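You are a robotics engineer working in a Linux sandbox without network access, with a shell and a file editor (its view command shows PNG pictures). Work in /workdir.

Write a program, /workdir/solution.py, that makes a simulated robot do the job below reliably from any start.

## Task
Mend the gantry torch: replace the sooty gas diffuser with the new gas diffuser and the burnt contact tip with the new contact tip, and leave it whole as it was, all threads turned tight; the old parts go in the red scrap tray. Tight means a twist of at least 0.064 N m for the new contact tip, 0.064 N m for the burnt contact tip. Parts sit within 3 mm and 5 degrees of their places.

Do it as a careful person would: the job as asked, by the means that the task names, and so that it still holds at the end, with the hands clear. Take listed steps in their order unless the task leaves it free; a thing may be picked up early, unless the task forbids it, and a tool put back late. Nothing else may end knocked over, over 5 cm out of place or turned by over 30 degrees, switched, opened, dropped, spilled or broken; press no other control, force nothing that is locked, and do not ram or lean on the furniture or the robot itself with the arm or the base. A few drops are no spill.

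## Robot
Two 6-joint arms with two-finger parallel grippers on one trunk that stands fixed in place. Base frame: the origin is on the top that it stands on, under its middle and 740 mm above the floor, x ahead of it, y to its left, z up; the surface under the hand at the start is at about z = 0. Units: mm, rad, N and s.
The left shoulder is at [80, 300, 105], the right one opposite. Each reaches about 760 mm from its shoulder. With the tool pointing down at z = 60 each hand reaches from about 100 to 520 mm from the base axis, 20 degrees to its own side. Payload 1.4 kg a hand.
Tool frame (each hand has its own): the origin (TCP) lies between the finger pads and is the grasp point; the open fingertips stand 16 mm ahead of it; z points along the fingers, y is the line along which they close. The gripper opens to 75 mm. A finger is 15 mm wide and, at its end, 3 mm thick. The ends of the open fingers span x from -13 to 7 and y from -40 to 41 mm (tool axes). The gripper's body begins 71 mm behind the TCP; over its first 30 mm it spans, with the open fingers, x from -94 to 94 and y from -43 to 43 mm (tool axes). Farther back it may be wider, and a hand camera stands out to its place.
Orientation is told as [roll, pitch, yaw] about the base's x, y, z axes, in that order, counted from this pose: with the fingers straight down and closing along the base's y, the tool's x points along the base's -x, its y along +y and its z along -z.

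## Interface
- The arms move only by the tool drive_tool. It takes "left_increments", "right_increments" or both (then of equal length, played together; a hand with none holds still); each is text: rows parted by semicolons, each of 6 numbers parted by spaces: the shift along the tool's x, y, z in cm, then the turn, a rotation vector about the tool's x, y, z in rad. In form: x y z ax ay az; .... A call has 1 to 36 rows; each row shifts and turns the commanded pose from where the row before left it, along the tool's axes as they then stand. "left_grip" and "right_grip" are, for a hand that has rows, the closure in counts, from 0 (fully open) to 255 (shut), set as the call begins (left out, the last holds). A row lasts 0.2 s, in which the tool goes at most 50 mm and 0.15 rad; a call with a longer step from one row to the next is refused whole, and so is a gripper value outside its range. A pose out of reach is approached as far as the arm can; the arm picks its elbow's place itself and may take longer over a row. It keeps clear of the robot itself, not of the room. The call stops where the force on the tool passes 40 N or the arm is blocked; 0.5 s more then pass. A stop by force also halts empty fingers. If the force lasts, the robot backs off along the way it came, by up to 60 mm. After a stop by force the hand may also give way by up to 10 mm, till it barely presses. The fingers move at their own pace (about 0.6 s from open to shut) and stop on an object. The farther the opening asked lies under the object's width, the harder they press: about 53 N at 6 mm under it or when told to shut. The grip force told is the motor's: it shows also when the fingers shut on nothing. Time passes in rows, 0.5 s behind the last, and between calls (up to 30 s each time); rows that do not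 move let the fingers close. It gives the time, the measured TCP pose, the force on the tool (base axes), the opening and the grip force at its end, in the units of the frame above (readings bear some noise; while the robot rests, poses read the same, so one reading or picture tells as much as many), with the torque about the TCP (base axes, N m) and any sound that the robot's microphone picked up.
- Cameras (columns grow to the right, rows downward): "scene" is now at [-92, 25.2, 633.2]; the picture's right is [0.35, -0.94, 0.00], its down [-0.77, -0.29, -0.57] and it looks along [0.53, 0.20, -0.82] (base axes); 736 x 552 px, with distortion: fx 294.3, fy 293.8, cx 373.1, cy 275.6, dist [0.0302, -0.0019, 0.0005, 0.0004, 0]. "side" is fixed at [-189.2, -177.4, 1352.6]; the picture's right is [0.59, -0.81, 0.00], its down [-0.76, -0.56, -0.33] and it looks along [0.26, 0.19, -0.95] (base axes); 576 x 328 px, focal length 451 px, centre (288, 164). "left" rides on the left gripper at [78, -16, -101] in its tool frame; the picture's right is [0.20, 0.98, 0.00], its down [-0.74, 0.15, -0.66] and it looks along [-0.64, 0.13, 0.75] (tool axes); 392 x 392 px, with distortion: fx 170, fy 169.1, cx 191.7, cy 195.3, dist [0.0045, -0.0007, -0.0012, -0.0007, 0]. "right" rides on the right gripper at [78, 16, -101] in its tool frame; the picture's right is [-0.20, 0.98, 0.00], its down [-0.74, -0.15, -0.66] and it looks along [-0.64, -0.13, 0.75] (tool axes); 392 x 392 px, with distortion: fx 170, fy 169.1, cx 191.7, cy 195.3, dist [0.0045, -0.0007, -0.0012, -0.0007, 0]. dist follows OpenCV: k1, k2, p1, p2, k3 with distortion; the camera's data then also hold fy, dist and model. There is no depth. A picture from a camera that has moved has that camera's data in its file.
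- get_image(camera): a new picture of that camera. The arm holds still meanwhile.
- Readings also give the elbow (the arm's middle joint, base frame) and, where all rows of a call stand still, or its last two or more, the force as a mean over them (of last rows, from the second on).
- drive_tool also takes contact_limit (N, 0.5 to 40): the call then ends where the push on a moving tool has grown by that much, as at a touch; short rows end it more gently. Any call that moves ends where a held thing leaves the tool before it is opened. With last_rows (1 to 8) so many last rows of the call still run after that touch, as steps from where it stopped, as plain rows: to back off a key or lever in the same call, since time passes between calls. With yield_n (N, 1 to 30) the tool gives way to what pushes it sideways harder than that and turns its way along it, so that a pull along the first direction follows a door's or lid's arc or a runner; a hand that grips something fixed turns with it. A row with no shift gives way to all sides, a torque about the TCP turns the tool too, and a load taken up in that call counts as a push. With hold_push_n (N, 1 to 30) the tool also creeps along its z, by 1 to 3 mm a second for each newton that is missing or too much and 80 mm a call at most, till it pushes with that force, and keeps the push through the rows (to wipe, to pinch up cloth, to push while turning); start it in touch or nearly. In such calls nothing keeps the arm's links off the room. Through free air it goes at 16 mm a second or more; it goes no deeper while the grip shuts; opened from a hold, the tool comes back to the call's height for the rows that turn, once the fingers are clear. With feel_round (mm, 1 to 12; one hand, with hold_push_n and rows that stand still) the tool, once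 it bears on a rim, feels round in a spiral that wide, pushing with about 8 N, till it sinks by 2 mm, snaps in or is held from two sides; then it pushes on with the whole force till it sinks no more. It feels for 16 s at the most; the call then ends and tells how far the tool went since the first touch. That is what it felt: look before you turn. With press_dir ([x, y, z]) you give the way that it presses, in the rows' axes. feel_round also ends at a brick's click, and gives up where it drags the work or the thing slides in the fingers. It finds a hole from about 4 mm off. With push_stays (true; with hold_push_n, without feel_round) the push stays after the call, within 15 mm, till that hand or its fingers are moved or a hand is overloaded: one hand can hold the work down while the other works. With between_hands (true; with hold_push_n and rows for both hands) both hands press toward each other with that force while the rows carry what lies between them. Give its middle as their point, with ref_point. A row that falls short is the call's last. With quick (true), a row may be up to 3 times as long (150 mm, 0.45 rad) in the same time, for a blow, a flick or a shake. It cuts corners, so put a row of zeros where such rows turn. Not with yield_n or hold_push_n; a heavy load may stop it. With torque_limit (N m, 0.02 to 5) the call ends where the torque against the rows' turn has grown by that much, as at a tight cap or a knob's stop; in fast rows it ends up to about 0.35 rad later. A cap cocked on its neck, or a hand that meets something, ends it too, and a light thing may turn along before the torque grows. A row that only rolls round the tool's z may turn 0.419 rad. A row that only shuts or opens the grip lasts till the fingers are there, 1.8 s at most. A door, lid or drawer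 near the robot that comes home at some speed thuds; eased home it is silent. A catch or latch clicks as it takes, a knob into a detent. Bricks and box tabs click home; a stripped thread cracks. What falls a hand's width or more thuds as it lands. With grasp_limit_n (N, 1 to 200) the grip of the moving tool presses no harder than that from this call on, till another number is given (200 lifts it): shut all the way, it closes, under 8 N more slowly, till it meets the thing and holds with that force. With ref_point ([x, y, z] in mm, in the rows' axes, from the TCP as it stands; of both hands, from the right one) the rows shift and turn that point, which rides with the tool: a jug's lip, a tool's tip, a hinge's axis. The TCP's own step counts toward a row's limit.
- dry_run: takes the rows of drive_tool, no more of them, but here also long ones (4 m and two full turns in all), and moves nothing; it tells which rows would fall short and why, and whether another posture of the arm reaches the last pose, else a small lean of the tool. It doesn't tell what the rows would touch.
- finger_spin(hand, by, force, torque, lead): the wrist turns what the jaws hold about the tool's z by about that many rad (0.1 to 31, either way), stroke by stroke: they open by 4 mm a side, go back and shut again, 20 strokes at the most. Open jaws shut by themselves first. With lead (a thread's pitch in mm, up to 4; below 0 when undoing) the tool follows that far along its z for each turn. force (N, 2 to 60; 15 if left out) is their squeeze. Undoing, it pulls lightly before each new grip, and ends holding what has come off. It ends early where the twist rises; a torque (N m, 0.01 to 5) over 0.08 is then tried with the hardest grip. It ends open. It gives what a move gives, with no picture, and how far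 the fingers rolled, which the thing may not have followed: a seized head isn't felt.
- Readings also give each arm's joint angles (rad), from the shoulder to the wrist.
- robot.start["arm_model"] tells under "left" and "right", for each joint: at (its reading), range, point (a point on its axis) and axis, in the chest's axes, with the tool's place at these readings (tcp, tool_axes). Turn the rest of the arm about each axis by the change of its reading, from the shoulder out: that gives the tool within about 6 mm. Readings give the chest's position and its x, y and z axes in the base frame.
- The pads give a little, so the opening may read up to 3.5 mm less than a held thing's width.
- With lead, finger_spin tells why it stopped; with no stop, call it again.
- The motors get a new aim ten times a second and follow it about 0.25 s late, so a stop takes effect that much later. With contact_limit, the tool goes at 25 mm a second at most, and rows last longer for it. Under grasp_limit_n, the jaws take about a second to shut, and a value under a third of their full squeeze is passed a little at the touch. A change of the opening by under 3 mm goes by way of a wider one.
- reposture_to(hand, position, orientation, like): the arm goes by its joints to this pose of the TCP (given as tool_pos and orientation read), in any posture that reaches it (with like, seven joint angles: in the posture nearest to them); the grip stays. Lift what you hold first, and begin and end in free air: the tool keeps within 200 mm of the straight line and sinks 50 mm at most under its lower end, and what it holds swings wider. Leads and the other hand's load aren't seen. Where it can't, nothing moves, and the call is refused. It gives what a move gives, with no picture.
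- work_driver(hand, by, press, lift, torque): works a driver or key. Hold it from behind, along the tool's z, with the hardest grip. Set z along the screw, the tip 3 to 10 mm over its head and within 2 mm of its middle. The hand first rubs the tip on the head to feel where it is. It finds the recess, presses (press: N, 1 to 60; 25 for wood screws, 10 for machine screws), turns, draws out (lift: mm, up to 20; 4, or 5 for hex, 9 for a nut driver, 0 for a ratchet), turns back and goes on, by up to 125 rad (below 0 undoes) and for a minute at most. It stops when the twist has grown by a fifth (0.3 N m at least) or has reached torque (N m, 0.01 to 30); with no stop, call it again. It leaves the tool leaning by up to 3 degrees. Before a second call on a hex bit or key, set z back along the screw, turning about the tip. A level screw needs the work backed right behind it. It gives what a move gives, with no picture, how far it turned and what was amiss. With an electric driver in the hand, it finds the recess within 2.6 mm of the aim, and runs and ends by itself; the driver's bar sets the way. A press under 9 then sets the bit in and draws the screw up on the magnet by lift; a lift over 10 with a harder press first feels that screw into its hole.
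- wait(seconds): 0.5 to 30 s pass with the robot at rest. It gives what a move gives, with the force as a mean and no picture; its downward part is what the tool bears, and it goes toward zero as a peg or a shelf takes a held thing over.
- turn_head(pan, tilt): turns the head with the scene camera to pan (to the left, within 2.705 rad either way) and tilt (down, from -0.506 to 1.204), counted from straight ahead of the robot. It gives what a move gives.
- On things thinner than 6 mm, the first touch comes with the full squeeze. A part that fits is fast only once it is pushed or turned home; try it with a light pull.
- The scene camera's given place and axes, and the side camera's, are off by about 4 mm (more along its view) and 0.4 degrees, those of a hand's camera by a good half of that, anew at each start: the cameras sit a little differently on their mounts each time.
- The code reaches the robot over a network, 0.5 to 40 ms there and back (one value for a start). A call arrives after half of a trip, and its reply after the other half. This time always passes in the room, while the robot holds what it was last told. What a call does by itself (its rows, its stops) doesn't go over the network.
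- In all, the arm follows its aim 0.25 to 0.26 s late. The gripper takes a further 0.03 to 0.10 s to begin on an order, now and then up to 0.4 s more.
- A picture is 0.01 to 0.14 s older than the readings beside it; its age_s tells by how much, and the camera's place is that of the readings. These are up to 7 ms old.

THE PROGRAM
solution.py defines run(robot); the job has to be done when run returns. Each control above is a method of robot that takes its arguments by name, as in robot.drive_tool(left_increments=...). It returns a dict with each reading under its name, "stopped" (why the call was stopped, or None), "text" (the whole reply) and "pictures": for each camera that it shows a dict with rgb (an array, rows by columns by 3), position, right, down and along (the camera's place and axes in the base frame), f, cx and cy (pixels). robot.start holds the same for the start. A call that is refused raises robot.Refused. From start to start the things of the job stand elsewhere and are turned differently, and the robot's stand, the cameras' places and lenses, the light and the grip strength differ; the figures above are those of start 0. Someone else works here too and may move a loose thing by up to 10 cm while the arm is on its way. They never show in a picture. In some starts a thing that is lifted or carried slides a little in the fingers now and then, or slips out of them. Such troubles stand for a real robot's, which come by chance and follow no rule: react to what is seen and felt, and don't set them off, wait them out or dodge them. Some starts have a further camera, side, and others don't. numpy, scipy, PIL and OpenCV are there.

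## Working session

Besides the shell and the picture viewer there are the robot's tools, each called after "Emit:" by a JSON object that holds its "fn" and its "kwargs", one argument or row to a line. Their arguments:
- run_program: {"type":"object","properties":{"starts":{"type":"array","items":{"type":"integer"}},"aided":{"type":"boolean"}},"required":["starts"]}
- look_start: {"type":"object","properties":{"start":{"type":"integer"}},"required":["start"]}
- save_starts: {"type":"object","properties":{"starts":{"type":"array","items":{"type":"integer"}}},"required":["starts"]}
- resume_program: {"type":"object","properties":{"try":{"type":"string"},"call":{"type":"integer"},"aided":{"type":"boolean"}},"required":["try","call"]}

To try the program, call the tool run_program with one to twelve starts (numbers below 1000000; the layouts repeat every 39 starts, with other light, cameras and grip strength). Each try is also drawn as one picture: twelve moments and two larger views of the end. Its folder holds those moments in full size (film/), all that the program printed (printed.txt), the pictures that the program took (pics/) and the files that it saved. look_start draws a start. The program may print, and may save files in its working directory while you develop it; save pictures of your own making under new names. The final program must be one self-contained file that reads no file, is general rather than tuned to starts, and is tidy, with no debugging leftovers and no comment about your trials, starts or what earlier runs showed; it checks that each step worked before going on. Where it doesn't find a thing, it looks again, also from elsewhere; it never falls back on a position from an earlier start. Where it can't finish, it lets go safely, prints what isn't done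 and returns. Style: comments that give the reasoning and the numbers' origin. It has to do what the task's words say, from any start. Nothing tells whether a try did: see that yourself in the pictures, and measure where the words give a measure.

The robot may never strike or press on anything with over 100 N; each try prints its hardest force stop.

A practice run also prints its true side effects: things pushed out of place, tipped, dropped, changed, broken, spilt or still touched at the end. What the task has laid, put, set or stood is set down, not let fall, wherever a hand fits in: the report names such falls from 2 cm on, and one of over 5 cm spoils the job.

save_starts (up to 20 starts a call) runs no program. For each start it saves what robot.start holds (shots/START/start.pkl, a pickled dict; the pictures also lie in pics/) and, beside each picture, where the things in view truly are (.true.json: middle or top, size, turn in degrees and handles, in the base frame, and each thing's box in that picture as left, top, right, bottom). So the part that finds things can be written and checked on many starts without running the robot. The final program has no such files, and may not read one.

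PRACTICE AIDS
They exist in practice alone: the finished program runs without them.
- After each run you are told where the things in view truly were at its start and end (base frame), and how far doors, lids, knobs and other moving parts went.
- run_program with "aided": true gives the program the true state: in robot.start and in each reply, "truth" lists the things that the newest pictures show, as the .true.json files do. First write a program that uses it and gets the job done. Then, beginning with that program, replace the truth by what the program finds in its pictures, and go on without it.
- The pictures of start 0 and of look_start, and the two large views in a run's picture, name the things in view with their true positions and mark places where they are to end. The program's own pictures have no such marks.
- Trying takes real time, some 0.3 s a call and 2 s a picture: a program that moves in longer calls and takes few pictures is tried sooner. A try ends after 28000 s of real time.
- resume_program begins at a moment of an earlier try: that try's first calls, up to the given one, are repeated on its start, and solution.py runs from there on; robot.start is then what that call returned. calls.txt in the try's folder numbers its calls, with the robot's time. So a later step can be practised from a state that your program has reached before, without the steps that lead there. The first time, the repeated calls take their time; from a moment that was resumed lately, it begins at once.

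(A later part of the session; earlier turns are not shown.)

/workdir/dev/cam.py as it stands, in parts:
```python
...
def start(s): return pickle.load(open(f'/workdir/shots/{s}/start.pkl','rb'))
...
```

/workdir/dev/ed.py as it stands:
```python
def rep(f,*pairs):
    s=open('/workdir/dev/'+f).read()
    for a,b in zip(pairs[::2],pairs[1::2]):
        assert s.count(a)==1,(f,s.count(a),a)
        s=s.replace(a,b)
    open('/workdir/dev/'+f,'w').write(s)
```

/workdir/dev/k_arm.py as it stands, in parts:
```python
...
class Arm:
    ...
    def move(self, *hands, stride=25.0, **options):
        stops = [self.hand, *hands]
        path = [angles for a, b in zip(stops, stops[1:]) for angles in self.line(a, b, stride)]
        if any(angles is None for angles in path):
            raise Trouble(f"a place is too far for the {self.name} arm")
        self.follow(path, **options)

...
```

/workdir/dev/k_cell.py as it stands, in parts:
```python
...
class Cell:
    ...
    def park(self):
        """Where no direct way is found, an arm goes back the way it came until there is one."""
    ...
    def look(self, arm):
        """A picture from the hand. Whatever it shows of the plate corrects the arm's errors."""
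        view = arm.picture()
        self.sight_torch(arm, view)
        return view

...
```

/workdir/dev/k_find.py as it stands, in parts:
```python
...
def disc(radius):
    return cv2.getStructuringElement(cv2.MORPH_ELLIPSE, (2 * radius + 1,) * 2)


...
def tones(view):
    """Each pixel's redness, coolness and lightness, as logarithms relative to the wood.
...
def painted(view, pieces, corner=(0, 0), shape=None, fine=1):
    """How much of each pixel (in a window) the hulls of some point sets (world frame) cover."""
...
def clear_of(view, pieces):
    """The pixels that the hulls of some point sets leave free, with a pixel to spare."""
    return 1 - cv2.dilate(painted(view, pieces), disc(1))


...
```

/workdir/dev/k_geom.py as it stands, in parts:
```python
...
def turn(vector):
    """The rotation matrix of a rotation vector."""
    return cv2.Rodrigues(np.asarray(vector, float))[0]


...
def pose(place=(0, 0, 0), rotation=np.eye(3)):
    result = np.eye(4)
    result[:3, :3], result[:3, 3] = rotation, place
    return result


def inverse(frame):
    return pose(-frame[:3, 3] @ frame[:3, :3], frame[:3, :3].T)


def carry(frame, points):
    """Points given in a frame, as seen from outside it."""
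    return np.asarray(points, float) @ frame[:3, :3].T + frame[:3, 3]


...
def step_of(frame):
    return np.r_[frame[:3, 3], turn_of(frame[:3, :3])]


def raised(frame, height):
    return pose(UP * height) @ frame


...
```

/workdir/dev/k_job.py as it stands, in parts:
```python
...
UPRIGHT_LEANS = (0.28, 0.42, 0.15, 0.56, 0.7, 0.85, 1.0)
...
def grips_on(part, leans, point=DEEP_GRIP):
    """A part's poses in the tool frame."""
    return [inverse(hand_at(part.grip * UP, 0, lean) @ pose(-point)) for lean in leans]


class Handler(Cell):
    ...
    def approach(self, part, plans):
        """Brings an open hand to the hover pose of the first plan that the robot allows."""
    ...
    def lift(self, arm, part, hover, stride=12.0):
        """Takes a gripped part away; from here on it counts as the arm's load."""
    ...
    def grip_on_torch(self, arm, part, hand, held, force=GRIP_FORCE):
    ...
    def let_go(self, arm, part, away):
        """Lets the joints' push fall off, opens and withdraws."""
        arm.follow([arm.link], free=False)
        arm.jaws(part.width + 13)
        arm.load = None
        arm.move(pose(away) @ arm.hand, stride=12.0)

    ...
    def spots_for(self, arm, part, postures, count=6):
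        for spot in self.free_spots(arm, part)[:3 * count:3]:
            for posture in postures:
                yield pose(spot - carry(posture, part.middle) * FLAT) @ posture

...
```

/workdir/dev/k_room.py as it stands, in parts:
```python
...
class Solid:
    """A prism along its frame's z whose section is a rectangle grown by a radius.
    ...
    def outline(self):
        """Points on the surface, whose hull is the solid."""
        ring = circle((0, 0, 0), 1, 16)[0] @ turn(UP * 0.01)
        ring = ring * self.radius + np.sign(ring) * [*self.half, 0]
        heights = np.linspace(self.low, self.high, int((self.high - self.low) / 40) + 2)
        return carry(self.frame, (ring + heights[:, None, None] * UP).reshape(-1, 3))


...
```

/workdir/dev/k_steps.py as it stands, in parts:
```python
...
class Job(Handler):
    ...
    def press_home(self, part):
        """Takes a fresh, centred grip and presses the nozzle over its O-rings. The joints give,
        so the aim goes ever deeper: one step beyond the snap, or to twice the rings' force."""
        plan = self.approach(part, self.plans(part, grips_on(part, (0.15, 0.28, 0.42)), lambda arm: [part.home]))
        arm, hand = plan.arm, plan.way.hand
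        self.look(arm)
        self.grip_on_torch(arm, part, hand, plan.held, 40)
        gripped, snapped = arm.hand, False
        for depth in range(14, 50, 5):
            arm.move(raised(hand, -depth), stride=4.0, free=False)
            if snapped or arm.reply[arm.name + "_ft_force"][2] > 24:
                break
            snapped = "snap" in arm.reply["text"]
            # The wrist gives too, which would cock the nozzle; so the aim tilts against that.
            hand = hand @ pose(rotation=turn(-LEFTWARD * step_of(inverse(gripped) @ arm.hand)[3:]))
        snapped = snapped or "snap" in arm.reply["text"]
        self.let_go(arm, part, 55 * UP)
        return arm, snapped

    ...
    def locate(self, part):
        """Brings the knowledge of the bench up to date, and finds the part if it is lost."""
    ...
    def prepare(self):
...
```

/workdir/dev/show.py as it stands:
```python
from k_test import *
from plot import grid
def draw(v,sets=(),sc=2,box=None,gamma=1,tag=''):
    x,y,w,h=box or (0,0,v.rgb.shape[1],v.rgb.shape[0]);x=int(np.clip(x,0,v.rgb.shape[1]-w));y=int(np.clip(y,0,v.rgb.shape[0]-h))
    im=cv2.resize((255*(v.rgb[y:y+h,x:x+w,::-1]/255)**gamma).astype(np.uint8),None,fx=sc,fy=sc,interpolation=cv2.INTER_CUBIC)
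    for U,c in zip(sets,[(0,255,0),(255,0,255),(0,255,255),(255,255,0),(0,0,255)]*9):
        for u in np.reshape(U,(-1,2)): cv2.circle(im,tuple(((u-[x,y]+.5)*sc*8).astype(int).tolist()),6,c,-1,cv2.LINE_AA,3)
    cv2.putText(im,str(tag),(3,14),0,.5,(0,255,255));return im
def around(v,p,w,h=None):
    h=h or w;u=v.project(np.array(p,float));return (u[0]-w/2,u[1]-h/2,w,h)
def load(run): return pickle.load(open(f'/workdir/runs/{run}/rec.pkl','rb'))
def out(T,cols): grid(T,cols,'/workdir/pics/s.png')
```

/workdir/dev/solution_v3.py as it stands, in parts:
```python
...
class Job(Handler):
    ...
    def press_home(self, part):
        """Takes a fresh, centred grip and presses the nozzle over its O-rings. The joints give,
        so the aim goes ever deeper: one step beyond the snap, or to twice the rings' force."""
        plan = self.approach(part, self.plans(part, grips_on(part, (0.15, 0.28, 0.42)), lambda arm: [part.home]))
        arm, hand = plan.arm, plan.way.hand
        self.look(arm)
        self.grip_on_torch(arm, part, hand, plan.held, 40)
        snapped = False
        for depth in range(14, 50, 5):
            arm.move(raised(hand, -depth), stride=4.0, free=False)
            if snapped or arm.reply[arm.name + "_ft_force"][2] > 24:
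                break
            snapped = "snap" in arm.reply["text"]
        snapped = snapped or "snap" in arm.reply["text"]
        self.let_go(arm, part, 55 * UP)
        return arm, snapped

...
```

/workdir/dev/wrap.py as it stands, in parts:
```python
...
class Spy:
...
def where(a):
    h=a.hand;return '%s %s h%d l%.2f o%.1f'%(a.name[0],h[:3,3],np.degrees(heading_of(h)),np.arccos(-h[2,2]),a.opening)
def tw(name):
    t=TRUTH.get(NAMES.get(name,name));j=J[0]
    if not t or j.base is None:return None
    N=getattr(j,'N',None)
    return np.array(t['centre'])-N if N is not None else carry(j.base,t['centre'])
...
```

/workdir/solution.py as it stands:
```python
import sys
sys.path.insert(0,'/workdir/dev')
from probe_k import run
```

```bash
cd /workdir/dev; cat k_find.py; cat head.txt
```

```text
from k_room import *

# ---------------------------------------------------------------------------
# Finding things: by their colour against the bench's wood, then by their outline
# ---------------------------------------------------------------------------


def disc(radius):
    return cv2.getStructuringElement(cv2.MORPH_ELLIPSE, (2 * radius + 1,) * 2)


def ramp(values, nought, one):
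    return np.clip((values - nought) / (one - nought), 0, 1)


def tones(view):
    """Each pixel's redness, coolness and lightness, as logarithms relative to the wood.
    That takes out the light's and the camera's colour cast. The wood's grain stays within
    0.05, 0.1 and 0.3 of zero."""
    red, green, blue = np.moveaxis(view.rgb, -1, 0)
    usual = np.median(view.rgb[(red > 1.35 * blue) & (red < 1.55 * green) & (red > 60)], 0)
    red, green, blue = np.moveaxis(np.log((view.rgb + 4) / (usual + 4)), -1, 0)
    return red - green, blue - red, (red + green + blue) / 3


# Each ramp is centred on a pixel that is half wood. Copper has a redness of 0.3 to 0.55,
# the tray of 0.9 and more; white and grey have a coolness near 0.45, the plate of 1.4.
def copper(redness, coolness, lightness):
    return ramp(redness, 0.06, 0.2) * ramp(redness, 0.85, 0.7)


def scarlet(redness, coolness, lightness):
    return ramp(redness, 0.2, 0.6)


def grey(redness, coolness, lightness):
    return ramp(coolness, 0.1, 0.26) * ramp(coolness, 1.0, 0.8)


def soot(redness, coolness, lightness):
    """Dark in the red channel, which holds even where the tray tints a part."""
    return ramp(lightness + (redness - coolness) / 3, -0.5, -0.9) * ramp(coolness, 1.0, 0.8)


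def wood(redness, coolness, lightness):
    return (abs(redness) < 0.12) & (abs(coolness) < 0.2)


def painted(view, pieces, corner=(0, 0), shape=None, fine=1):
    """How much of each pixel (in a window) the hulls of some point sets (world frame) cover."""
    shape = shape or view.rgb.shape[:2]
    canvas = np.zeros((shape[0] * fine, shape[1] * fine), np.uint8)
    for points in pieces:
        points = points[(points - view.eye) @ view.frame[:3, 2] > 15]
        if len(points) > 2:
            pixels = ((view.project(points) - corner + 0.5) * fine - 0.5) * 16
            cv2.fillConvexPoly(canvas, cv2.convexHull(pixels.round().astype(np.int32)), 255, shift=4)
    return cv2.resize(canvas, shape[::-1], interpolation=cv2.INTER_AREA) / 255


def clear_of(view, pieces):
    """The pixels that the hulls of some point sets leave free, with a pixel to spare."""
    return 1 - cv2.dilate(painted(view, pieces), disc(1))


def centroid(weights):
    moments = cv2.moments(weights.astype(np.float32))
    return np.array([moments["m10"], moments["m01"]]) / (moments["m00"] + 1e-9)


def filled(blob):
    return cv2.fillConvexPoly(blob.copy(), cv2.convexHull(np.argwhere(blob > 0.5)[:, ::-1].astype(np.int32)), 1.0)


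STEEP_SIGHT = 0.4  # sine; along a flatter line of sight, 1 mm in height is over 2 mm in distance


class Thing:
    """Something that lies loose on the bench. Its frame has the origin at its foot."""

    def __init__(self, name, tone, pieces, postures):
        self.name, self.tone, self.pieces, self.postures = name, tone, pieces, postures
        self.middle = UP * np.vstack(pieces)[:, 2].max() / 2
        self.frame, self.votes, self.mounted = None, 0, False
        self.refuted = []  # places where it seemed to be, but a close look showed nothing
        self.floors = [BENCH]  # what it may rest on, from the highest down
        self.blank = []  # faces of another colour, which count neither for nor against it

    @property
    def centre(self):
        return carry(self.frame, self.middle)

    def likeness(self, view, shown):
        return self.tone(*tones(view))

    def laid(self, posture, view, pixel):
        """The thing in a posture with its middle at a pixel, on the highest floor that is there."""
        middle = carry(posture, self.middle)
        for floor in self.floors:
            place = view.on_level(pixel, middle[2] + floor.high)
            if floor.spans(place):
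                break
        return pose(place - middle) @ posture

    def overlap(self, view, posture, blob, shown, corner, rounds):
        """Slides the thing's outline onto a blob; gives its frame and their overlap (0 to 1)."""
        pixel = corner + centroid(blob)
        for _ in range(rounds):
            frame = self.laid(posture, view, pixel)
            whole = painted(view, [carry(frame, piece) for piece in self.pieces], corner, blob.shape, 3)
            counted = 1 - painted(view, [carry(frame, face) for face in self.blank if frame[2, 2] > 0.7], corner, blob.shape)
            cover, seen = whole * shown * counted, blob * counted
            if cover.sum() <= 0.3 * whole.sum():
                return frame, 0.0
            pixel = pixel + centroid(seen) - centroid(cover)
        overlap = np.minimum(cover, seen).sum() / np.maximum(cover, seen).sum()
        return self.laid(posture, view, pixel), overlap * (0.8 + 0.2 * (whole * shown).sum() / whole.sum())

    def find(self, view, shown, possible):
        """Looks for the thing among the `shown` pixels, at places for which possible(place) holds.

        In one view a standing part can look like a lying one; so the overlaps of all
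        postures add up over the views in which the thing has stayed in its place."""
        likeness = cv2.morphologyEx(self.likeness(view, shown).astype(np.float32), cv2.MORPH_OPEN, disc(1)) * shown
        count, labels, stats, middles = cv2.connectedComponentsWithStats((likeness > 0.5).astype(np.uint8))
        best = 0.62, None, None  # a round blob overlaps a tip's outline by about a half
        for label in 1 + np.flatnonzero(stats[1:, cv2.CC_STAT_AREA] > 20):
            frame = self.laid(self.postures[0], view, middles[label])
            place = carry(frame, self.middle)
            if view.ray(middles[label])[2] > -0.2 or not possible(place):
                continue
            x, y, width, height, area = stats[label]
            border = max(width, height) // 2 + 4
            corner = np.maximum([x - border, y - border], 0)
            window = np.s_[corner[1]:y + height + border, corner[0]:x + width + border]
            blob = likeness[window] * cv2.dilate((labels[window] == label).astype(np.uint8), np.ones((3, 3)))
            size = painted(view, [carry(frame, piece) for piece in self.pieces], corner, blob.shape).sum()
            if not 0.25 * size < area < 3.5 * size:
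                continue
            votes = np.array([self.overlap(view, p, blob, shown[window], corner, 2)[1] for p in self.postures])
            shift = np.nan if self.frame is None else norm((place - self.centre)[:2])
            stayed, strayed = shift < 30, shift > 140  # someone may move a thing by 100 mm
            votes = votes + 0.5 * stayed * self.votes
            frame, overlap = self.overlap(view, self.postures[votes.argmax()], blob, shown[window], corner, 5)
            overlap += 0.08 * stayed - 0.15 * strayed
            overlap -= 0.12 * sum(norm((place - wrong)[:2]) < 20 for wrong in self.refuted)
            best = max(best, (overlap, frame, votes), key=lambda entry: entry[0])
        if best[1] is not None:
            self.fit = best[0]  # dev
            self.frame, self.votes = best[1:]
        return best[1] is not None


class Box(Thing):
    def __init__(self, name, tone, half, height):
        self.half, self.height = np.array(half, float), height
        super().__init__(name, tone, [Solid(pose(), 0, height, half).outline()],
                         [spun(pose(), np.zeros(3), a) for a in np.radians(np.arange(0, 180, 4))])

    def overlap(self, view, posture, blob, shown, corner, rounds):
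        """Labels and holes leave gaps in a box's blob; its hull has none."""
        return super().overlap(view, posture, filled(blob) * shown, shown, corner, rounds)

    def solids(self):
        return [Solid(self.frame, 0, self.height, self.half, 1.0)]


class Tray(Box):
    FLOOR = 4.0

    def solids(self):
        """Four walls of 3 mm."""
        return [Solid(self.frame @ pose(np.r_[(self.half - 1.5) * way, 0]), 0, self.height,
                      self.half * (1 - abs(way)), 2.5)
                for way in np.array([(1, 0), (-1, 0), (0, 1), (0, -1)])]

    @property
    def floor(self):
        return Solid(self.frame, 0, self.FLOOR, self.half)


class Part(Thing):
    """A round part of the torch: its (height, radius) profile, the height of its foot when
    it is home, the height on it and the width where the fingers hold it, and how far above
    home it rests before it is screwed or pressed on."""

    def __init__(self, name, tone, profile, seat, grip, width, play):
        self.profile, self.seat, self.grip, self.width, self.play = profile, seat, grip, width, play
        self.length, self.radius = np.max(profile, 0)
        rings = [circle(z * UP, r)[0] for z, r in profile]
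        lying = pose((0, 0, width / 2), turn(LEFTWARD * np.pi / 2))
        super().__init__(name, tone, [np.vstack(pair) for pair in zip(rings, rings[1:]) if np.ptp(np.vstack(pair)[:, 2])],
                         [pose()] + [spun(lying, np.zeros(3), a) for a in np.radians(np.arange(0, 360, 10))])

    @property
    def home(self):
        return pose(self.seat * UP)

    @property
    def standing(self):
        return self.frame[2, 2] > 0.7

    def solids(self):
        return [Solid(self.frame, 0, self.length, radius=self.radius)]

    def fit_outline(self, view, arm, frame, spread):
        """Fits the outline, but for what the hand hides. `spread` is the doubt of a step about
        the gripped point. Gives the new frame and the number of edges that agree."""
        into_hand, centre = inverse(arm.hand), pose(self.grip * UP)
        top = self.length - 0.5 if self.blank else np.inf  # a pale rim's inner edge would be taken for its outer

        def edges(moved, reach):
            points, found, normals = turned_edges(view, moved @ inverse(centre), reach, self.profile,
                                                  lambda p: in_hand(carry(into_hand, p), arm.opening, 0.3), top)
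            return points - self.grip * UP, found, normals

        step, _, agreeing = match(view, edges, frame @ centre, np.diag(np.r_[spread, 1e-4] ** 2), (8, 6, 4, 3, 2.5), blur=0.7)
        return frame @ centre @ nudge(step) @ inverse(centre), agreeing

    def spheres(self, frame):
        """Spheres along the part and round its rim; a little slim, as it may begin in touch."""
        radius = self.width / 2 - 1
        core = [(0, 0, z, radius) for z in np.linspace(radius + 1, self.length - radius, int(self.length / radius))]
        rim = np.c_[circle(2 * UP, self.profile[0][1] - 2)[0], np.ones(12)]
        spheres = np.vstack([core, rim])
        return np.c_[carry(frame, spheres[:, :3]), spheres[:, 3]]


class BrightTip(Part):
    """The new tip. Where it mirrors the blue plate it is nearly black; so near the plate,
    black counts as well if it joins on to copper."""

    def likeness(self, view, shown):
        redness, coolness, lightness = tones(view)
        own = self.tone(redness, coolness, lightness)
        near = (painted(view, [Solid(PLATE.frame, 0, 36, PLATE.half, 6).outline()])
                * clear_of(view, [solid.outline() for solid in BLACK_NECK]))
        both = np.maximum(own, near * ramp(lightness, -0.6, -0.9) * ramp(coolness, 1.2, 0.9))
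        count, labels = cv2.connectedComponents(cv2.morphologyEx(np.uint8(both * shown > 0.5), cv2.MORPH_OPEN, disc(1)))
        coppery = np.bincount(labels.ravel(), own.ravel(), count) > 0.25 * np.bincount(labels.ravel(), None, count)
        return np.where(coppery[labels], both, own)


class Nozzle(Part):
    """Lying, the nozzle mirrors the ceiling: its back is then hardly redder than the wood, but
    warmer by 0.2 and more, and has a pale gleam along its middle."""

    def likeness(self, view, shown):
        redness, coolness, lightness = tones(view)
        warm = ramp(redness - coolness, 0.1, 0.24) * ramp(redness, 0.02, 0.07) * ramp(redness, 0.85, 0.7)
        own = np.maximum(self.tone(redness, coolness, lightness), warm)
        gleam = ramp(lightness, 0.0, 0.1) * ramp(coolness, 0.3, 0.2)
        return np.maximum(own, gleam * cv2.morphologyEx(own.astype(np.float32), cv2.MORPH_CLOSE, disc(7)))

    def overlap(self, view, posture, blob, shown, corner, rounds):
        return super().overlap(view, posture, filled(blob) * shown, shown, corner, rounds)


class WhiteRing(Part):
    """The new diffuser. Its outline is much the same standing or lying and its wall takes on
    the wood's tint, but standing it shows a white rim round a dark bore of 14 mm."""

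    def overlap(self, view, posture, blob, shown, corner, rounds):
        frame, overlap = super().overlap(view, posture, blob, shown, corner, rounds)
        if posture[2, 2] < 0.5:
            lit = view.colour(view.project([carry(frame, self.middle) + 8 * UP])).mean() > view.rgb[::4, ::4].mean()
            return frame, 0.8 * overlap * lit
        place = carry(frame, self.middle)
        if unit(view.eye - place)[2] < STEEP_SIGHT and self.frame is not None and norm(place - self.centre) < 20:
            return frame, overlap  # the rim is seen edge-on, so the outline in the known place has to do
        shifts = np.mgrid[-7:7.1:0.5, -7:7.1:0.5, :1].reshape(3, -1, 1).transpose(1, 2, 0)
        bore, rim, beyond = [
            np.log(view.colour(view.project(circle(self.length * UP, r, 16)[0] + shifts, frame)).mean(-1) + 4)
            for r in (5.2, 8.5, 11.8)]
        best = np.argmax((2 * rim - bore - beyond).mean(1))
        contrast = np.percentile(rim[best] - np.maximum(bore[best], beyond[best]), 30)
        return frame @ pose(shifts[best, 0]), 0.95 * ramp(contrast, -0.1, 0.25) * (overlap > 0.4)


TIP = [(0, 3), (7, 3), (7, 6), (28, 6), (28, 5.2), (45, 3)]  # thread, hexagon, cone
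DIFFUSER = [(0, 10), (20, 10)]
NOZZLE = [(0, 12.75), (1, 13.75), (57, 13.75), (76, 10.5)]


def find_torch(view):
    """The torch's frame in the frame of a view from the head, or None.

    The plate is the blue patch of its size; the fit of its edges, washers and nozzle tells
    which end is which."""
    blue = cv2.morphologyEx(is_blue(view.rgb).astype(np.uint8), cv2.MORPH_CLOSE, np.ones((5, 5)))
    count, labels, stats, _ = cv2.connectedComponentsWithStats(blue)
    doubt = np.diag(np.array([15, 15, 4, 0.007, 0.007, 0.06]) ** 2)  # the camera's errors, as told
    best = 70, None
    for label in 1 + np.flatnonzero(stats[1:, cv2.CC_STAT_AREA] > 500):
        pixels = np.argwhere(labels == label)[:, ::-1]
        middle, sides, degrees = cv2.minAreaRect(view.on_level(pixels, PLATE_TOP)[:, :2].astype(np.float32))
        if abs(max(sides) - 215) > 30 or abs(min(sides) - 100) > 30:
            continue
        for angle in np.radians(degrees + 90 * (sides[0] > sides[1]) + np.array([0, 180])):
            torch = pose((*middle, 0), turn(UP * angle)) @ pose(-65 * LEFTWARD)

            def edges(frame, reach):
                return joined([plate_edges(view, frame, reach, lambda p: in_torch(p, 141)),
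                               turned_edges(view, frame, reach, [(z + 65, r) for z, r in NOZZLE],
                                            lambda p: p[..., 2] < 0)])

            step, _, agreeing = match(view, edges, torch, doubt, (5, 4, 3, 2.5))
            best = max(best, (agreeing, torch @ nudge(step)), key=lambda entry: entry[0])
    return best[1]


LEAFLET_WIDTH, LEAFLET_HEIGHT, LEAFLET_LEAN, LEAFLET_LIP = 420, 282, 0.35, 4.5


def find_leaflet(view, possible):
    """The standing leaflet as a solid, from the straight line where its paper meets the wood."""
    redness, coolness, lightness = tones(view)
    paper = (coolness > 0.2) & (lightness > 0.1)
    bench = (abs(redness) < 0.1) & (abs(coolness) < 0.15)
    rows, columns = np.nonzero(paper[:-4] & ~paper[1:-3] & bench[4:])
    points = view.on_level(np.c_[columns, rows + 0.5], 0)
    points = points[[possible(point) for point in points]]
    best = 60, None, None  # its lower edge is some 150 pixels long, the rack's 40
    for angle in np.radians(np.arange(-60, 60, 0.5)):
        depths = points @ turn(UP * angle)[:, 0]
        on_line = abs(depths - depths[:, None]) < 3
        row = on_line[on_line.sum(1).argmax()]
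        best = max(best, (row.sum(), angle, points[row]), key=lambda entry: entry[0])
    if best[1] is None:
        return []
    rotation = turn(UP * best[1])
    depths, across, _ = (best[2] @ rotation).T
    across = across[abs(across - np.median(across)) < 0.65 * LEAFLET_WIDTH]
    frame = pose(rotation @ [depths.mean() - LEAFLET_LIP, (across.min() + across.max()) / 2, 0],
                 rotation @ turn(LEFTWARD * LEAFLET_LEAN))
    half_width = LEAFLET_WIDTH - min(np.ptp(across), LEAFLET_WIDTH) / 2  # allows for a hidden end
    return [Solid(frame @ pose(80 * AHEAD), -10, LEAFLET_HEIGHT + 6, (80, half_width), 6)]
"""Mends the gantry torch: nozzle off, burnt tip and sooty diffuser into the scrap tray,
new diffuser on, new tip screwed in tight, nozzle pressed back on.

The arms' readings are off by degrees, while the parts fit within a millimetre or two. So the
hand cameras measure each arm's errors against the torch's blue plate, all through the job,
and all moves are planned in joint angles, where the joints' friction can be allowed for.
Every step checks its result, and after trouble takes up from what is then seen.
"""
```

```bash
cd /workdir/runs; sed -n '/take_nozzle_off/,/scrap ========/p' 044_start103/log.txt | head -30; ls; ls 046_start99 047_start* | head -40; cat ../dev/v.py
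```

```text
  30   74 take_nozzle_off ========
  33   80 sees scrap tray [ -8.  300.4  16. ] up fit1.04 err [2.  0.4 0. ]
  33   80 sees tip rack [  30.  -220.3    8. ] up fit1.03 err False
  33   80 sees new contact tip [ -1.9 -91.7  22.5] up fit0.93 err [ 0.1  0.3 -0.5]
  33   80 sees new gas diffuser [-182.5    0.4   10. ] up fit1.03 err [ 1.5 -0.6  0. ]
  33   80 survey #7
  36   90 approach nozzle cost8 op45 arc0 r [ -3.7  -2.8 218.9] h45 l0.41 o46.1
  37   90 sight_torch #8 True r [ -2.6  -3.4 218.3] h44 l0.41 o46.1 sd0.3
  41   99 shut_on r [ -3.   -2.8 123.4] h45 l0.41 o26.9 F[ 0.2 -0.1 -0.1]
  42  102    !! drive_tool ['heard: pop'] None
  42  102 lift r [ -4.9  -3.8 217. ] h44 l0.41 o26.9
  45  108 sight_torch #9 True r [-133.5  138.5  127.1] h45 l0.39 o26.9 sd0.7 load err [ 1.2 -0.2 -0.4]
  45  108 measure_load [ 0.1  0.2  1.3  0.2 -0.1 -0. ] 72 -> err [ 1.3 -0.1  0.9]
  45  108 bring r [-133.5  138.5  127.1] h45 l0.39 o26.9 goal [-127.1  143.2    0. ]
  47  113 let_go r [-130.7  137.9   58.5] h45 l0.40 o26.9 foot [-127.9  140.2    1.3] F[-0.2 -0.1  1.6]
  50  118 search nozzle
  54  129 sees scrap tray [ -8.  300.3  16. ] up fit1.03 err [2.  0.3 0. ]
  54  129 sees tip rack [  30.1 -220.7    8. ] up fit1.03 err False
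  54  129 sees new contact tip [ -1.7 -91.8  22.5] up fit0.92 err [ 0.3  0.2 -0.5]
  54  129 sees new gas diffuser [-182.4   -0.2   10. ] up fit1.03 err [ 1.6 -1.2  0. ]
  54  129 sees nozzle [-127.3  140.1   38. ] up fit1.03 err [-0.3  0.1  0. ]
  54  129 survey #10
  54  129 scrap ======== burnt contact tip
002_start1
004_start3
005_start3
005_start7
006_start9
007_start20
007_start26
007_start9
008_start20
008_start9
009_start25
009_start9
010_start9
011_start9
012_start9
013_start9
014_start9
015_start9
016_start9
017_start12
017_start2
017_start38
018_start12
019_start0
020_start0
021_start0
021_start5
022_start1
022_start11
022_start2
022_start4
022_start5
022_start8
023_start5
024_start1
024_start12
024_start2
024_start33
024_start38
024_start5
025_start28
025_start7
026_start1
026_start12
026_start2
026_start33
026_start38
026_start5
027_start2
027_start3
027_start35
027_start6
027_start7
027_start9
028_start10
028_start13
028_start14
028_start15
028_start16
028_start17
028_start3
028_start35
029_start18
029_start19
029_start21
029_start22
029_start23
029_start24
029_start27
029_start29
029_start30
029_start31
030_start108
030_start30
030_start69
031_start30
032_start30
033_start30
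034_start12
034_start2
034_start30
034_start7
035_start23
036_start20
036_start25
037_start147
037_start26
037_start28
037_start32
037_start34
037_start36
037_start37
037_start39
037_start40
037_start41
037_start42
037_start62
038_start43
038_start44
038_start45
038_start46
038_start47
038_start48
038_start49
038_start50
038_start51
038_start52
038_start53
038_start54
039_start43
040_start43
040_start44
040_start45
040_start46
040_start47
040_start48
040_start50
040_start51
041_start55
041_start56
041_start57
041_start58
041_start59
041_start60
041_start61
041_start63
041_start64
041_start65
041_start66
041_start67
042_start68
042_start70
042_start71
042_start72
042_start73
042_start74
042_start75
042_start76
042_start77
042_start78
042_start79
042_start80
043_start81
043_start82
043_start83
043_start84
043_start85
043_start86
043_start87
043_start88
043_start89
043_start90
043_start91
043_start92
044_start100
044_start101
044_start102
044_start103
044_start104
044_start93
044_start94
044_start95
044_start96
044_start97
044_start98
044_start99
045_start105
045_start106
045_start107
045_start109
045_start110
045_start111
045_start112
045_start113
045_start114
045_start115
045_start91
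045_start99
046_start112
046_start113
046_start115
046_start99
047_start113
047_start99
046_start99:
calls.txt
film
film.png
log.txt
pics
printed.txt
solution.py

047_start113:
calls.txt
film
film.png
k.pkl
log.txt
pics
printed.txt
solution.py

047_start99:
calls.txt
film
film.png
k.pkl
log.txt
pics
printed.txt
solution.py
# v.py run idx[:box] ...   draws recorded views with the believed things
from k_steps import *
from show import draw,load,out,unrec,around
import sys,glob
def runs(n):
    n,s=n.split('_');return f'{int(n):03d}_start{s}'
PROF={'nozzle':NOZZLE,'burnt contact tip':TIP,'new contact tip':TIP,'sooty gas diffuser':DIFFUSER,'new gas diffuser':DIFFUSER}
if __name__=='__main__':
  T=[]
  for a in sys.argv[1:]:
    if a[0]=='r':L=load(runs(a[1:]));continue
    i,*z=a.split(':');l=L[int(i)];v=unrec(l);S=[]
    F=dict(l['things'])
    if l['load']:F[l['load']]=l['hand']@l['held']
    for n,f in F.items():
        if f is not None and n in PROF:
            try:S.append(v.project(silhouette(PROF[n],carry(inverse(f),v.eye),5)[0],f))
            except Exception:pass
    if z:
        q=z[0].split(',');w=int(q[-1]);p=np.array(q[:3],float) if len(q)>1 else carry(l['hand'],(0,0,10))
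        T.append(cv2.resize(draw(v,S,max(1,480//w),around(v,p,w),.8,a),(480,480)))
    else:T.append(cv2.resize(draw(v,S,2,None,.8,a),(480,480)))
  out(T,min(len(T),3))
```

```bash
cd /workdir/dev; cat > e.py <<'EOF'
import ed
ed.rep('k_steps.py',
'''        gripped, snapped = arm.hand, False
''','''        snapped = False
''',
'''            # The wrist gives too, which would cock the nozzle; so the aim tilts against that.
            hand = hand @ pose(rotation=turn(-LEFTWARD * step_of(inverse(gripped) @ arm.hand)[3:]))
''','')
EOF
python3 e.py
cat > probe_pull.py <<'EOF'
from wrap import *
import wrap
def brass(view,arm):
    # the holder's surface that the diffuser covers
    cover=cv2.erode(painted(view,[Solid(pose(),81,93,radius=6.5).outline()]),disc(1))
    cover=cover*clear_of(view,[carry(arm.hand@arm.held,p) for p in arm.load.pieces])
    r,c,l=tones(view)
    return cover.sum(),(c*cover).sum()/(cover.sum()+1e-9),(l*cover).sum()/(cover.sum()+1e-9),((c<-.1)*cover).sum()/(cover.sum()+1e-9)
def probe(j):
    j.prepare()
    part=j.nozzle
    j.locate(part)
    for k in range(24):
        if k%4==0:
            j.park()
            plans = j.plans(part, grips_on(part, UPRIGHT_LEANS[:4]), lambda arm: j.spots_for(arm, part, [pose()]))
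            plan=j.approach(part,plans);arm,way=plan.arm,plan.way
        j.look(arm);j.grip_on_torch(arm,part,way.hand,plan.held)
        if k%2==0:
            j.lift(arm,part,raised(way.hand,40))
        else:
            j.lift(arm,part,raised(way.hand,20),stride=5.)
            arm.move(raised(way.hand,20),stride=5.,free=False)
            arm.move(raised(way.hand,40),stride=5.,free=False)
        for again in range(3):
            v=j.look(arm);b=brass(v,arm);d=tw('sooty gas diffuser')
            print(k,again,where(arm),'foot',(arm.hand@arm.held)[:3,3],'noz',tw('nozzle'),TRUTH['long copper nozzle']['tilt'],'diff',d,'n%d c%.2f l%.2f s%.2f'%b,'#%d'%(len(REC)-1))
            if d is not None and d[2]<92:break
            arm.move(raised(way.hand,9),stride=4.,free=False)
            arm.move(raised(way.hand,40),stride=5.,free=False)
        arm.move(raised(way.hand,9),stride=4.,free=False)
        for depth in range(4,45,5):
            arm.move(raised(way.hand,-depth),stride=4.,free=False)
            if 'snap' in arm.reply['text'] or arm.reply[arm.name+'_ft_force'][2]>24:break
        print('   press',depth,'snap' in arm.reply['text'],np.array(arm.reply[arm.name+'_ft_force']))
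        part.mounted,part.frame=True,part.home
        j.let_go(arm,part,55*UP)
def run(robot):
    wrap.LOG=open('log.txt','w')
    j=J[0]=Job(Spy(robot));j.lost_over_torch=False
    for t in robot.start.get('truth') or []:
        if t['name']=='long copper nozzle':j.N=np.array(t['centre'])*FLAT
    try:probe(j)
    except Trouble as e:print('trouble',e)
    pickle.dump(REC,open('rec.pkl','wb'))
EOF
printf "import sys\nsys.path.insert(0,'/workdir/dev')\nfrom probe_pull import run\n" > ../solution.py
```

```text
(no output)
```

Emit:
{"fn": "run_program", "kwargs": {
  "starts": [103,98,99,25],
  "aided": true
}}

```text
start 103: the program ran to its end; ended at 297 s after 134 calls; force stops 1, the hardest at 40 N; side effects: tn nozzle is still touched; picture: runs/048_start103/film.png
truly, at the start (base frame, mm): new gas diffuser middle [96.0, -139.0, 10.0], turned 133.0 degrees; new contact tip middle [278.0, -232.0, 23.0], turned 36.0 degrees; long copper nozzle middle [280.0, -140.0, 103.0], turned -90.0 degrees; scrap top [270.0, 160.0, 4.0], turned -90.0 degrees; leaflet middle [498.0, -192.0, 133.0], turned -93.0 degrees; red scrap tray middle [270.0, 160.0, 16.0], turned -90.0 degrees
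truly, at the end (base frame, mm): new gas diffuser middle [96.0, -139.0, 10.0], turned 133.0 degrees; new contact tip middle [278.0, -232.0, 23.0], turned 36.0 degrees; long copper nozzle middle [280.0, -139.0, 104.0], turned -105.0 degrees; scrap top [270.0, 160.0, 4.0], turned -90.0 degrees; leaflet middle [498.0, -192.0, 133.0], turned -93.0 degrees; red scrap tray middle [270.0, 160.0, 16.0], turned -90.0 degrees
0 0 r [ -1.6  -5.4 151.4] h60 l0.38 o27.9 foot [-1.3 -3.3 92.5] noz [  0.  -1. 131.] 2 diff [ 0.  0. 90.] n0 c0.00 l0.00 s0.00 #9
   press 29 True [-3.7 -4.2 15.9]
1 0 r [ -4.6  -7.2 159.5] h59 l0.39 o27.9 foot [ -3.8  -4.8 101.3] noz [ -1.  -1. 140.] 4 diff [ 0.  0. 93.] n24 c0.27 l-0.67 s0.00 #11
1 1 r [ -4.6  -6.1 159.5] h59 l0.40 o27.9 foot [ -3.2  -3.2 101.3] noz [ -1.   0. 140.] 2 diff [ 0.  0. 94.] n43 c0.28 l-0.79 s0.00 #12
1 2 r [ -4.2  -5.7 160.3] h59 l0.40 o27.9 foot [ -3.1  -2.9 102.1] noz [ -1.   0. 141.] 2 diff [ 0.  0. 95.] n55 c0.22 l-0.80 s0.07 #13
   press 39 True [-3.8 -5.3 20.3]
2 0 r [ -3.6  -7.1 156.6] h59 l0.38 o27.5 foot [-2.9 -5.3 97. ] noz [  0.  -1. 135.] 4 diff [ 0.  0. 89.] n0 c0.00 l0.00 s0.00 #15
   press 34 True [-4.1 -4.3 14.3]
3 0 r [ -4.3  -5.7 160.9] h59 l0.40 o26.9 foot [ -3.4  -3.2 101. ] noz [ -2.  -1. 139.] 3 diff [ 0.  0. 89.] n38 c0.35 l-1.13 s0.00 #17
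   press 14 True [ 0.1 -1.4  7.7]
4 0 r [ -4.1  -4.9 159.4] h60 l0.40 o27.0 foot [ -2.8  -1.8 100.5] noz [ -2.   0. 139.] 0 diff [ 0.  0. 89.] n44 c0.33 l-1.20 s0.00 #19
trouble the right arm stopped: stopped in row 13 (right hand): the force on the tool passed its limit at 40 N (the readings are from after the stop); the commanded pose is now the measured one

start 98: the program ran to its end; ended at 921 s after 459 calls; force stops 0; side effects: none; picture: runs/048_start98/film.png
truly, at the start (base frame, mm): new gas diffuser middle [260.0, -217.0, 10.0], turned 142.0 degrees; new contact tip middle [366.0, -35.0, 23.0], turned 51.0 degrees; long copper nozzle middle [280.0, -140.0, 103.0], turned -90.0 degrees; burnt contact tip middle [280.0, -140.0, 117.0], turned -90.0 degrees; scrap top [270.0, 160.0, 4.0], turned -90.0 degrees; red scrap tray middle [270.0, 160.0, 16.0], turned -90.0 degrees; leaflet middle [507.0, -99.0, 133.0], turned -87.0 degrees
truly, at the end (base frame, mm): new gas diffuser middle [260.0, -217.0, 10.0], turned 142.0 degrees; new contact tip middle [366.0, -35.0, 23.0], turned 51.0 degrees; long copper nozzle middle [279.0, -140.0, 103.0], turned -105.0 degrees; burnt contact tip middle [280.0, -140.0, 117.0], turned -90.0 degrees; scrap top [270.0, 160.0, 4.0], turned -90.0 degrees; leaflet middle [507.0, -99.0, 133.0], turned -87.0 degrees; red scrap tray middle [270.0, 160.0, 16.0], turned -90.0 degrees
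 89.] n23 c0.35 l-1.17 s0.00 #36
   press 14 True [2.  0.3 9.6]
12 0 r [ -0.9  -2.8 156.3] h60 l0.25 o27.1 foot [-1.  -1.2 96.7] noz [  0.   0. 135.] 1 diff [ 0.  0. 89.] n0 c0.00 l0.00 s0.00 #38
   press 14 True [-0.7 -0.2 10.2]
13 0 r [ -2.6  -2.9 161.6] h59 l0.27 o26.9 foot [ -1.8  -0.9 102.4] noz [ -1.  -1. 141.] 1 diff [ 0.  0. 99.] n33 c-0.09 l-0.94 s0.33 #40
13 1 r [ -3.9  -4.1 161.9] h59 l0.26 o26.9 foot [ -3.4  -2.5 102.7] noz [ -3.  -2. 141.] 0 diff [ 0.  0. 89.] n13 c0.25 l-1.25 s0.00 #41
   press 19 True [ 0.   0.  13.3]
14 0 r [ -1.6  -2.1 155.4] h59 l0.25 o27.0 foot [-1.8 -0.6 95.7] noz [ -1.  -1. 135.] 1 diff [ 0.  0. 89.] n0 c0.00 l0.00 s0.00 #43
   press 19 True [-1.4 -3.  13.1]
15 0 r [ -2.6  -3.1 161.2] h60 l0.27 o26.7 foot [ -1.4  -0.7 101.6] noz [ -2.  -1. 140.] 1 diff [ 0.  0. 94.] n34 c0.21 l-1.01 s0.03 #45
15 1 r [ -3.4  -4.4 160.1] h60 l0.27 o26.7 foot [ -2.4  -2.3 100.4] noz [ -2.  -2. 139.] 1 diff [ 0.  0. 89.] n9 c0.12 l-1.29 s0.00 #46
   press 14 True [ 1.6  1.9 10.3]
16 0 r [ -0.7  -2.3 157.7] h60 l0.25 o26.8 foot [-0.9 -1.3 97.9] noz [  0.  -1. 137.] 1 diff [ 0.  0. 89.] n8 c0.12 l-1.27 s0.00 #48
   press 14 True [-0.7 -0.2  8.1]
17 0 r [ -3.6  -3.9 163.9] h59 l0.27 o27.0 foot [ -2.9  -2.2 103.5] noz [ -3.  -3. 142.] 2 diff [ 0.  0. 89.] n19 c0.18 l-1.25 s0.00 #50
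   press 19 True [-0.5 -0.9 14.6]
18 0 r [ -1.3  -2.8 158.4] h60 l0.25 o27.1 foot [-1.  -0.8 99.1] noz [ -1.  -1. 138.] 1 diff [ 0.  0. 89.] n18 c0.16 l-1.24 s0.00 #52
   press 19 True [-0.2  0.  11.3]
19 0 r [ -2.9  -3.5 163. ] h59 l0.27 o27.2 foot [ -2.   -1.2 103.3] noz [ -2.  -2. 142.] 2 diff [ 0.  0. 89.] n34 c0.30 l-1.18 s0.00 #54
   press 19 True [ 0.1  0.7 13.1]
20 0 r [ -1.1  -1.9 158.2] h60 l0.25 o27.0 foot [-1.3 -0.6 98.8] noz [ -1.  -1. 137.] 1 diff [ 0.  0. 89.] n14 c0.14 l-1.26 s0.00 #56
   press 14 True [ 0.  -1.  10.5]
21 0 r [ -2.2  -3.2 163. ] h60 l0.27 o26.9 foot [ -1.7  -1.4 104.2] noz [ -2.  -2. 143.] 2 diff [ 0.  0. 89.] n44 c0.30 l-1.16 s0.00 #58
   press 19 True [ 0.1 -0.7 11. ]
22 0 r [ -0.2  -2.2 156.8] h59 l0.25 o26.8 foot [-0.7 -1.1 97. ] noz [  0.  -1. 136.] 1 diff [ 0.  0. 89.] n6 c-0.04 l-1.22 s0.00 #60
   press 19 True [-0.4 -0.3 12.3]
23 0 r [ -2.2  -3.3 161.4] h59 l0.27 o27.0 foot [ -1.4  -1.3 101.6] noz [ -1.  -1. 140.] 1 diff [ 0.  0. 97.] n26 c0.12 l-0.89 s0.04 #62
23 1 r [ -3.1  -4.2 162.2] h60 l0.27 o27.0 foot [ -2.2  -2.1 102.4] noz [ -2.  -2. 141.] 1 diff [ 0.  0. 89.] n19 c0.31 l-1.25 s0.00 #63
   press 9 True [1.3 1.4 7.7]

start 99: the program ran to its end; ended at 1144 s after 548 calls; force stops 0; side effects: none; picture: runs/048_start99/film.png
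truly, at the start (base frame, mm): new gas diffuser middle [147.0, 83.0, 10.0], turned 8.0 degrees; new contact tip middle [347.0, -121.0, 23.0], turned 115.0 degrees; long copper nozzle middle [280.0, 10.0, 103.0], turned -90.0 degrees; scrap top [270.0, 310.0, 4.0], turned -90.0 degrees; red scrap tray middle [270.0, 310.0, 16.0], turned -90.0 degrees; leaflet middle [503.0, 37.0, 133.0], turned -83.0 degrees
truly, at the end (base frame, mm): new gas diffuser middle [147.0, 83.0, 10.0], turned 8.0 degrees; new contact tip middle [347.0, -121.0, 23.0], turned 115.0 degrees; long copper nozzle middle [280.0, 11.0, 103.0], turned -90.0 degrees; scrap top [270.0, 310.0, 4.0], turned -90.0 degrees; leaflet middle [503.0, 37.0, 133.0], turned -83.0 degrees; red scrap tray middle [270.0, 310.0, 16.0], turned -90.0 degrees
ress 24 True [-0.1  0.3 10.2]
17 0 l [ -1.3   3.  159.3] h-75 l0.26 o27.1 foot [ -1.3   1.1 100. ] noz [ -1.   2. 139.] 2 diff [ 0.  0. 99.] n26 c-0.79 l-1.37 s1.00 #54
17 1 l [ -1.1   3.5 161.4] h-74 l0.27 o27.1 foot [ -0.9   1.2 102.2] noz [ -1.   2. 141.] 2 diff None n39 c-0.72 l-1.06 s1.00 #55
17 2 l [ -1.1   3.5 160.2] h-74 l0.27 o27.1 foot [ -0.8   1.3 100.9] noz [ -1.   2. 140.] 2 diff None n31 c-0.79 l-1.13 s1.00 #56
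   press 29 True [-0.6  0.4 13. ]
18 0 l [  0.4   2.3 147.3] h-74 l0.24 o26.9 foot [-0.7  1.7 87.5] noz [  0.   1. 127.] 2 diff None n0 c0.00 l0.00 s0.00 #58
18 1 l [ -1.    3.7 160.5] h-75 l0.26 o26.9 foot [ -1.    1.8 100.7] noz [ -1.   2. 139.] 1 diff None n28 c-0.79 l-1.16 s1.00 #59
18 2 l [ -0.9   4.  159.9] h-74 l0.26 o26.9 foot [ -0.8   2.  100.1] noz [ -1.   2. 139.] 2 diff None n24 c-0.80 l-1.18 s1.00 #60
   press 24 True [-1.2  2.2  9.5]
19 0 l [ -0.4   3.4 160.6] h-74 l0.27 o26.9 foot [ -0.1   0.9 102.4] noz [  0.   3. 141.] 2 diff [  0.   1. 103.] n49 c-0.65 l-1.15 s1.00 #62
19 1 l [ -0.7   3.5 161.1] h-74 l0.27 o26.9 foot [ -0.5   0.8 103. ] noz [ -1.   2. 141.] 2 diff None n52 c-0.68 l-1.08 s1.00 #63
19 2 l [ -1.    3.5 161.7] h-74 l0.27 o26.9 foot [ -0.7   0.8 103.6] noz [ -1.   2. 142.] 2 diff None n55 c-0.75 l-1.07 s1.00 #64
   press 29 True [ 0.1 -0.2 11.9]
20 0 l [  0.2   1.9 147. ] h-74 l0.24 o26.7 foot [-1.   0.9 87.6] noz [  0.   1. 126.] 1 diff None n0 c0.00 l0.00 s0.00 #66
20 1 l [ -1.7   3.9 160.8] h-74 l0.27 o26.7 foot [ -1.2   1.3 101.4] noz [ -1.   2. 140.] 1 diff None n37 c-0.77 l-1.12 s1.00 #67
20 2 l [ -0.6   3.9 160.2] h-74 l0.27 o26.7 foot [ -0.3   1.5 100.8] noz [  0.   2. 139.] 1 diff [ 0.  0. 95.] n31 c0.02 l-1.36 s0.26 #68
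   press 24 True [ 0.2 -1.2 11.9]
21 0 l [ -0.7   2.3 157. ] h-74 l0.27 o26.9 foot [-0.9  0.5 96.3] noz [ -1.   1. 135.] 1 diff [ 0.  0. 89.] n11 c0.00 l-1.47 s0.36 #70
   press 19 True [-1.1  1.6  9.7]
22 0 l [  0.3   2.1 147.8] h-74 l0.24 o27.0 foot [-0.9  0.9 88.4] noz [  0.   1. 128.] 1 diff [ 0.  0. 89.] n0 c0.00 l0.00 s0.00 #72
   press 24 True [0.1 1.2 9.8]
23 0 l [ -1.4   3.6 159.9] h-75 l0.27 o27.0 foot [ -1.3   0.8 100.5] noz [ -1.   2. 139.] 2 diff None n32 c-0.81 l-1.16 s1.00 #74
23 1 l [ -1.2   3.6 160.4] h-74 l0.27 o27.0 foot [ -1.    0.9 100.9] noz [ -1.   2. 139.] 2 diff None n35 c-0.75 l-1.11 s1.00 #75
23 2 l [ -1.5   3.7 160.3] h-75 l0.27 o27.0 foot [ -1.1   0.8 100.9] noz [ -1.   2. 139.] 2 diff None n35 c-0.73 l-1.12 s1.00 #76
   press 24 True [-0.3  0.6 11.5]

start 25: the program ran to its end; ended at 471 s after 220 calls; force stops 0; side effects: tn nozzle is still touched; picture: runs/048_start25/film.png
truly, at the start (base frame, mm): new gas diffuser middle [96.0, -139.0, 10.0], turned 133.0 degrees; new contact tip middle [278.0, -232.0, 23.0], turned 36.0 degrees; long copper nozzle middle [280.0, -140.0, 103.0], turned -90.0 degrees; scrap top [270.0, 160.0, 4.0], turned -90.0 degrees; leaflet middle [498.0, -192.0, 133.0], turned -93.0 degrees; red scrap tray middle [270.0, 160.0, 16.0], turned -90.0 degrees
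truly, at the end (base frame, mm): new gas diffuser middle [96.0, -139.0, 10.0], turned 133.0 degrees; new contact tip middle [278.0, -232.0, 23.0], turned 36.0 degrees; long copper nozzle middle [281.0, -140.0, 115.0], turned -104.0 degrees; scrap top [270.0, 160.0, 4.0], turned -90.0 degrees; leaflet middle [498.0, -192.0, 133.0], turned -93.0 degrees; red scrap tray middle [270.0, 160.0, 16.0], turned -90.0 degrees
0 0 r [ -2.1  -4.6 153.7] h60 l0.38 o27.9 foot [-1.9 -1.9 94.9] noz [  0.   0. 133.] 1 diff [ 0.  0. 89.] n6 c0.30 l-1.12 s0.00 #9
   press 24 True [-2.2 -1.7 12.7]
1 0 r [ -2.9  -6.1 158.3] h59 l0.39 o27.5 foot [-1.9 -3.5 99.4] noz [  1.   0. 138.] 3 diff [ 0.  0. 89.] n24 c0.33 l-1.09 s0.00 #11
   press 29 True [-3.  -3.8 16.6]
2 0 r [ -2.5  -7.1 153.5] h59 l0.37 o27.5 foot [-2.3 -5.1 94.2] noz [  1.  -1. 133.] 2 diff [ 0.  0. 89.] n0 c0.00 l0.00 s0.00 #13
   press 24 True [-3.2 -3.2 13.1]
3 0 r [ -2.7  -4.1 157. ] h59 l0.40 o24.9 foot [-2.  -1.3 98.3] noz [ -1.  -1. 118.] 2 diff None n34 c-0.44 l-0.68 s1.00 #15
3 1 r [ -3.2  -4.8 157.9] h60 l0.39 o24.9 foot [-2.3 -2.1 99.2] noz [ -2.  -2. 118.] 3 diff None n34 c-0.46 l-0.70 s1.00 #16
3 2 r [ -2.5  -5.2 156.2] h60 l0.39 o24.5 foot [-1.8 -2.6 97.5] noz [ -1.  -2. 115.] 3 diff None n18 c-0.46 l-0.65 s1.00 #17
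   press 24 False [-5.9 -4.9 25.4]
4 0 r [ -4.5  -5.3 159.9] h59 l0.40 o26.9 foot [ -3.7  -2.8 100.1] noz [ -2.   0. 143.] 3 diff [ 0.  0. 89.] n28 c0.32 l-1.16 s0.00 #19
   press 29 True [-2.7 -1.8 14.5]
5 0 r [ -3.2  -5.1 160.8] h60 l0.40 o26.9 foot [ -2.2  -2.7 102.4] noz [  0.   0. 141.] 1 diff [  0.   0. 102.] n61 c-0.71 l-0.89 s0.98 #21
5 1 r [ -3.9  -5.3 159.2] h59 l0.41 o26.9 foot [ -2.8  -2.7 100.8] noz [ -1.   0. 139.] 2 diff [ 0.  0. 92.] n45 c0.31 l-0.92 s0.00 #22
5 2 r [ -3.2  -5.2 159.5] h59 l0.40 o26.9 foot [ -2.3  -2.8 101.1] noz [  0.   0. 139.] 1 diff [ 0.  0. 92.] n45 c0.32 l-0.98 s0.00 #23
   press 14 True [-1.5 -1.2  8.1]
6 0 r [ -3.   -6.  155.1] h60 l0.38 o26.8 foot [-2.6 -3.8 95.7] noz [ -1.  -1. 134.] 1 diff [ 0.  0. 89.] n0 c0.00 l0.00 s0.00 #25
   press 29 True [-4.6 -2.1 14.6]
7 0 r [ -4.8  -5.9 159.8] h59 l0.40 o26.7 foot [ -4.2  -3.3 100.3] noz [ -2.   0. 139.] 1 diff [ 0.  0. 89.] n25 c0.35 l-1.12 s0.00 #27
   press 34 True [-2.4 -5.8 19.5]
trouble the nozzle is not in the fingers
```

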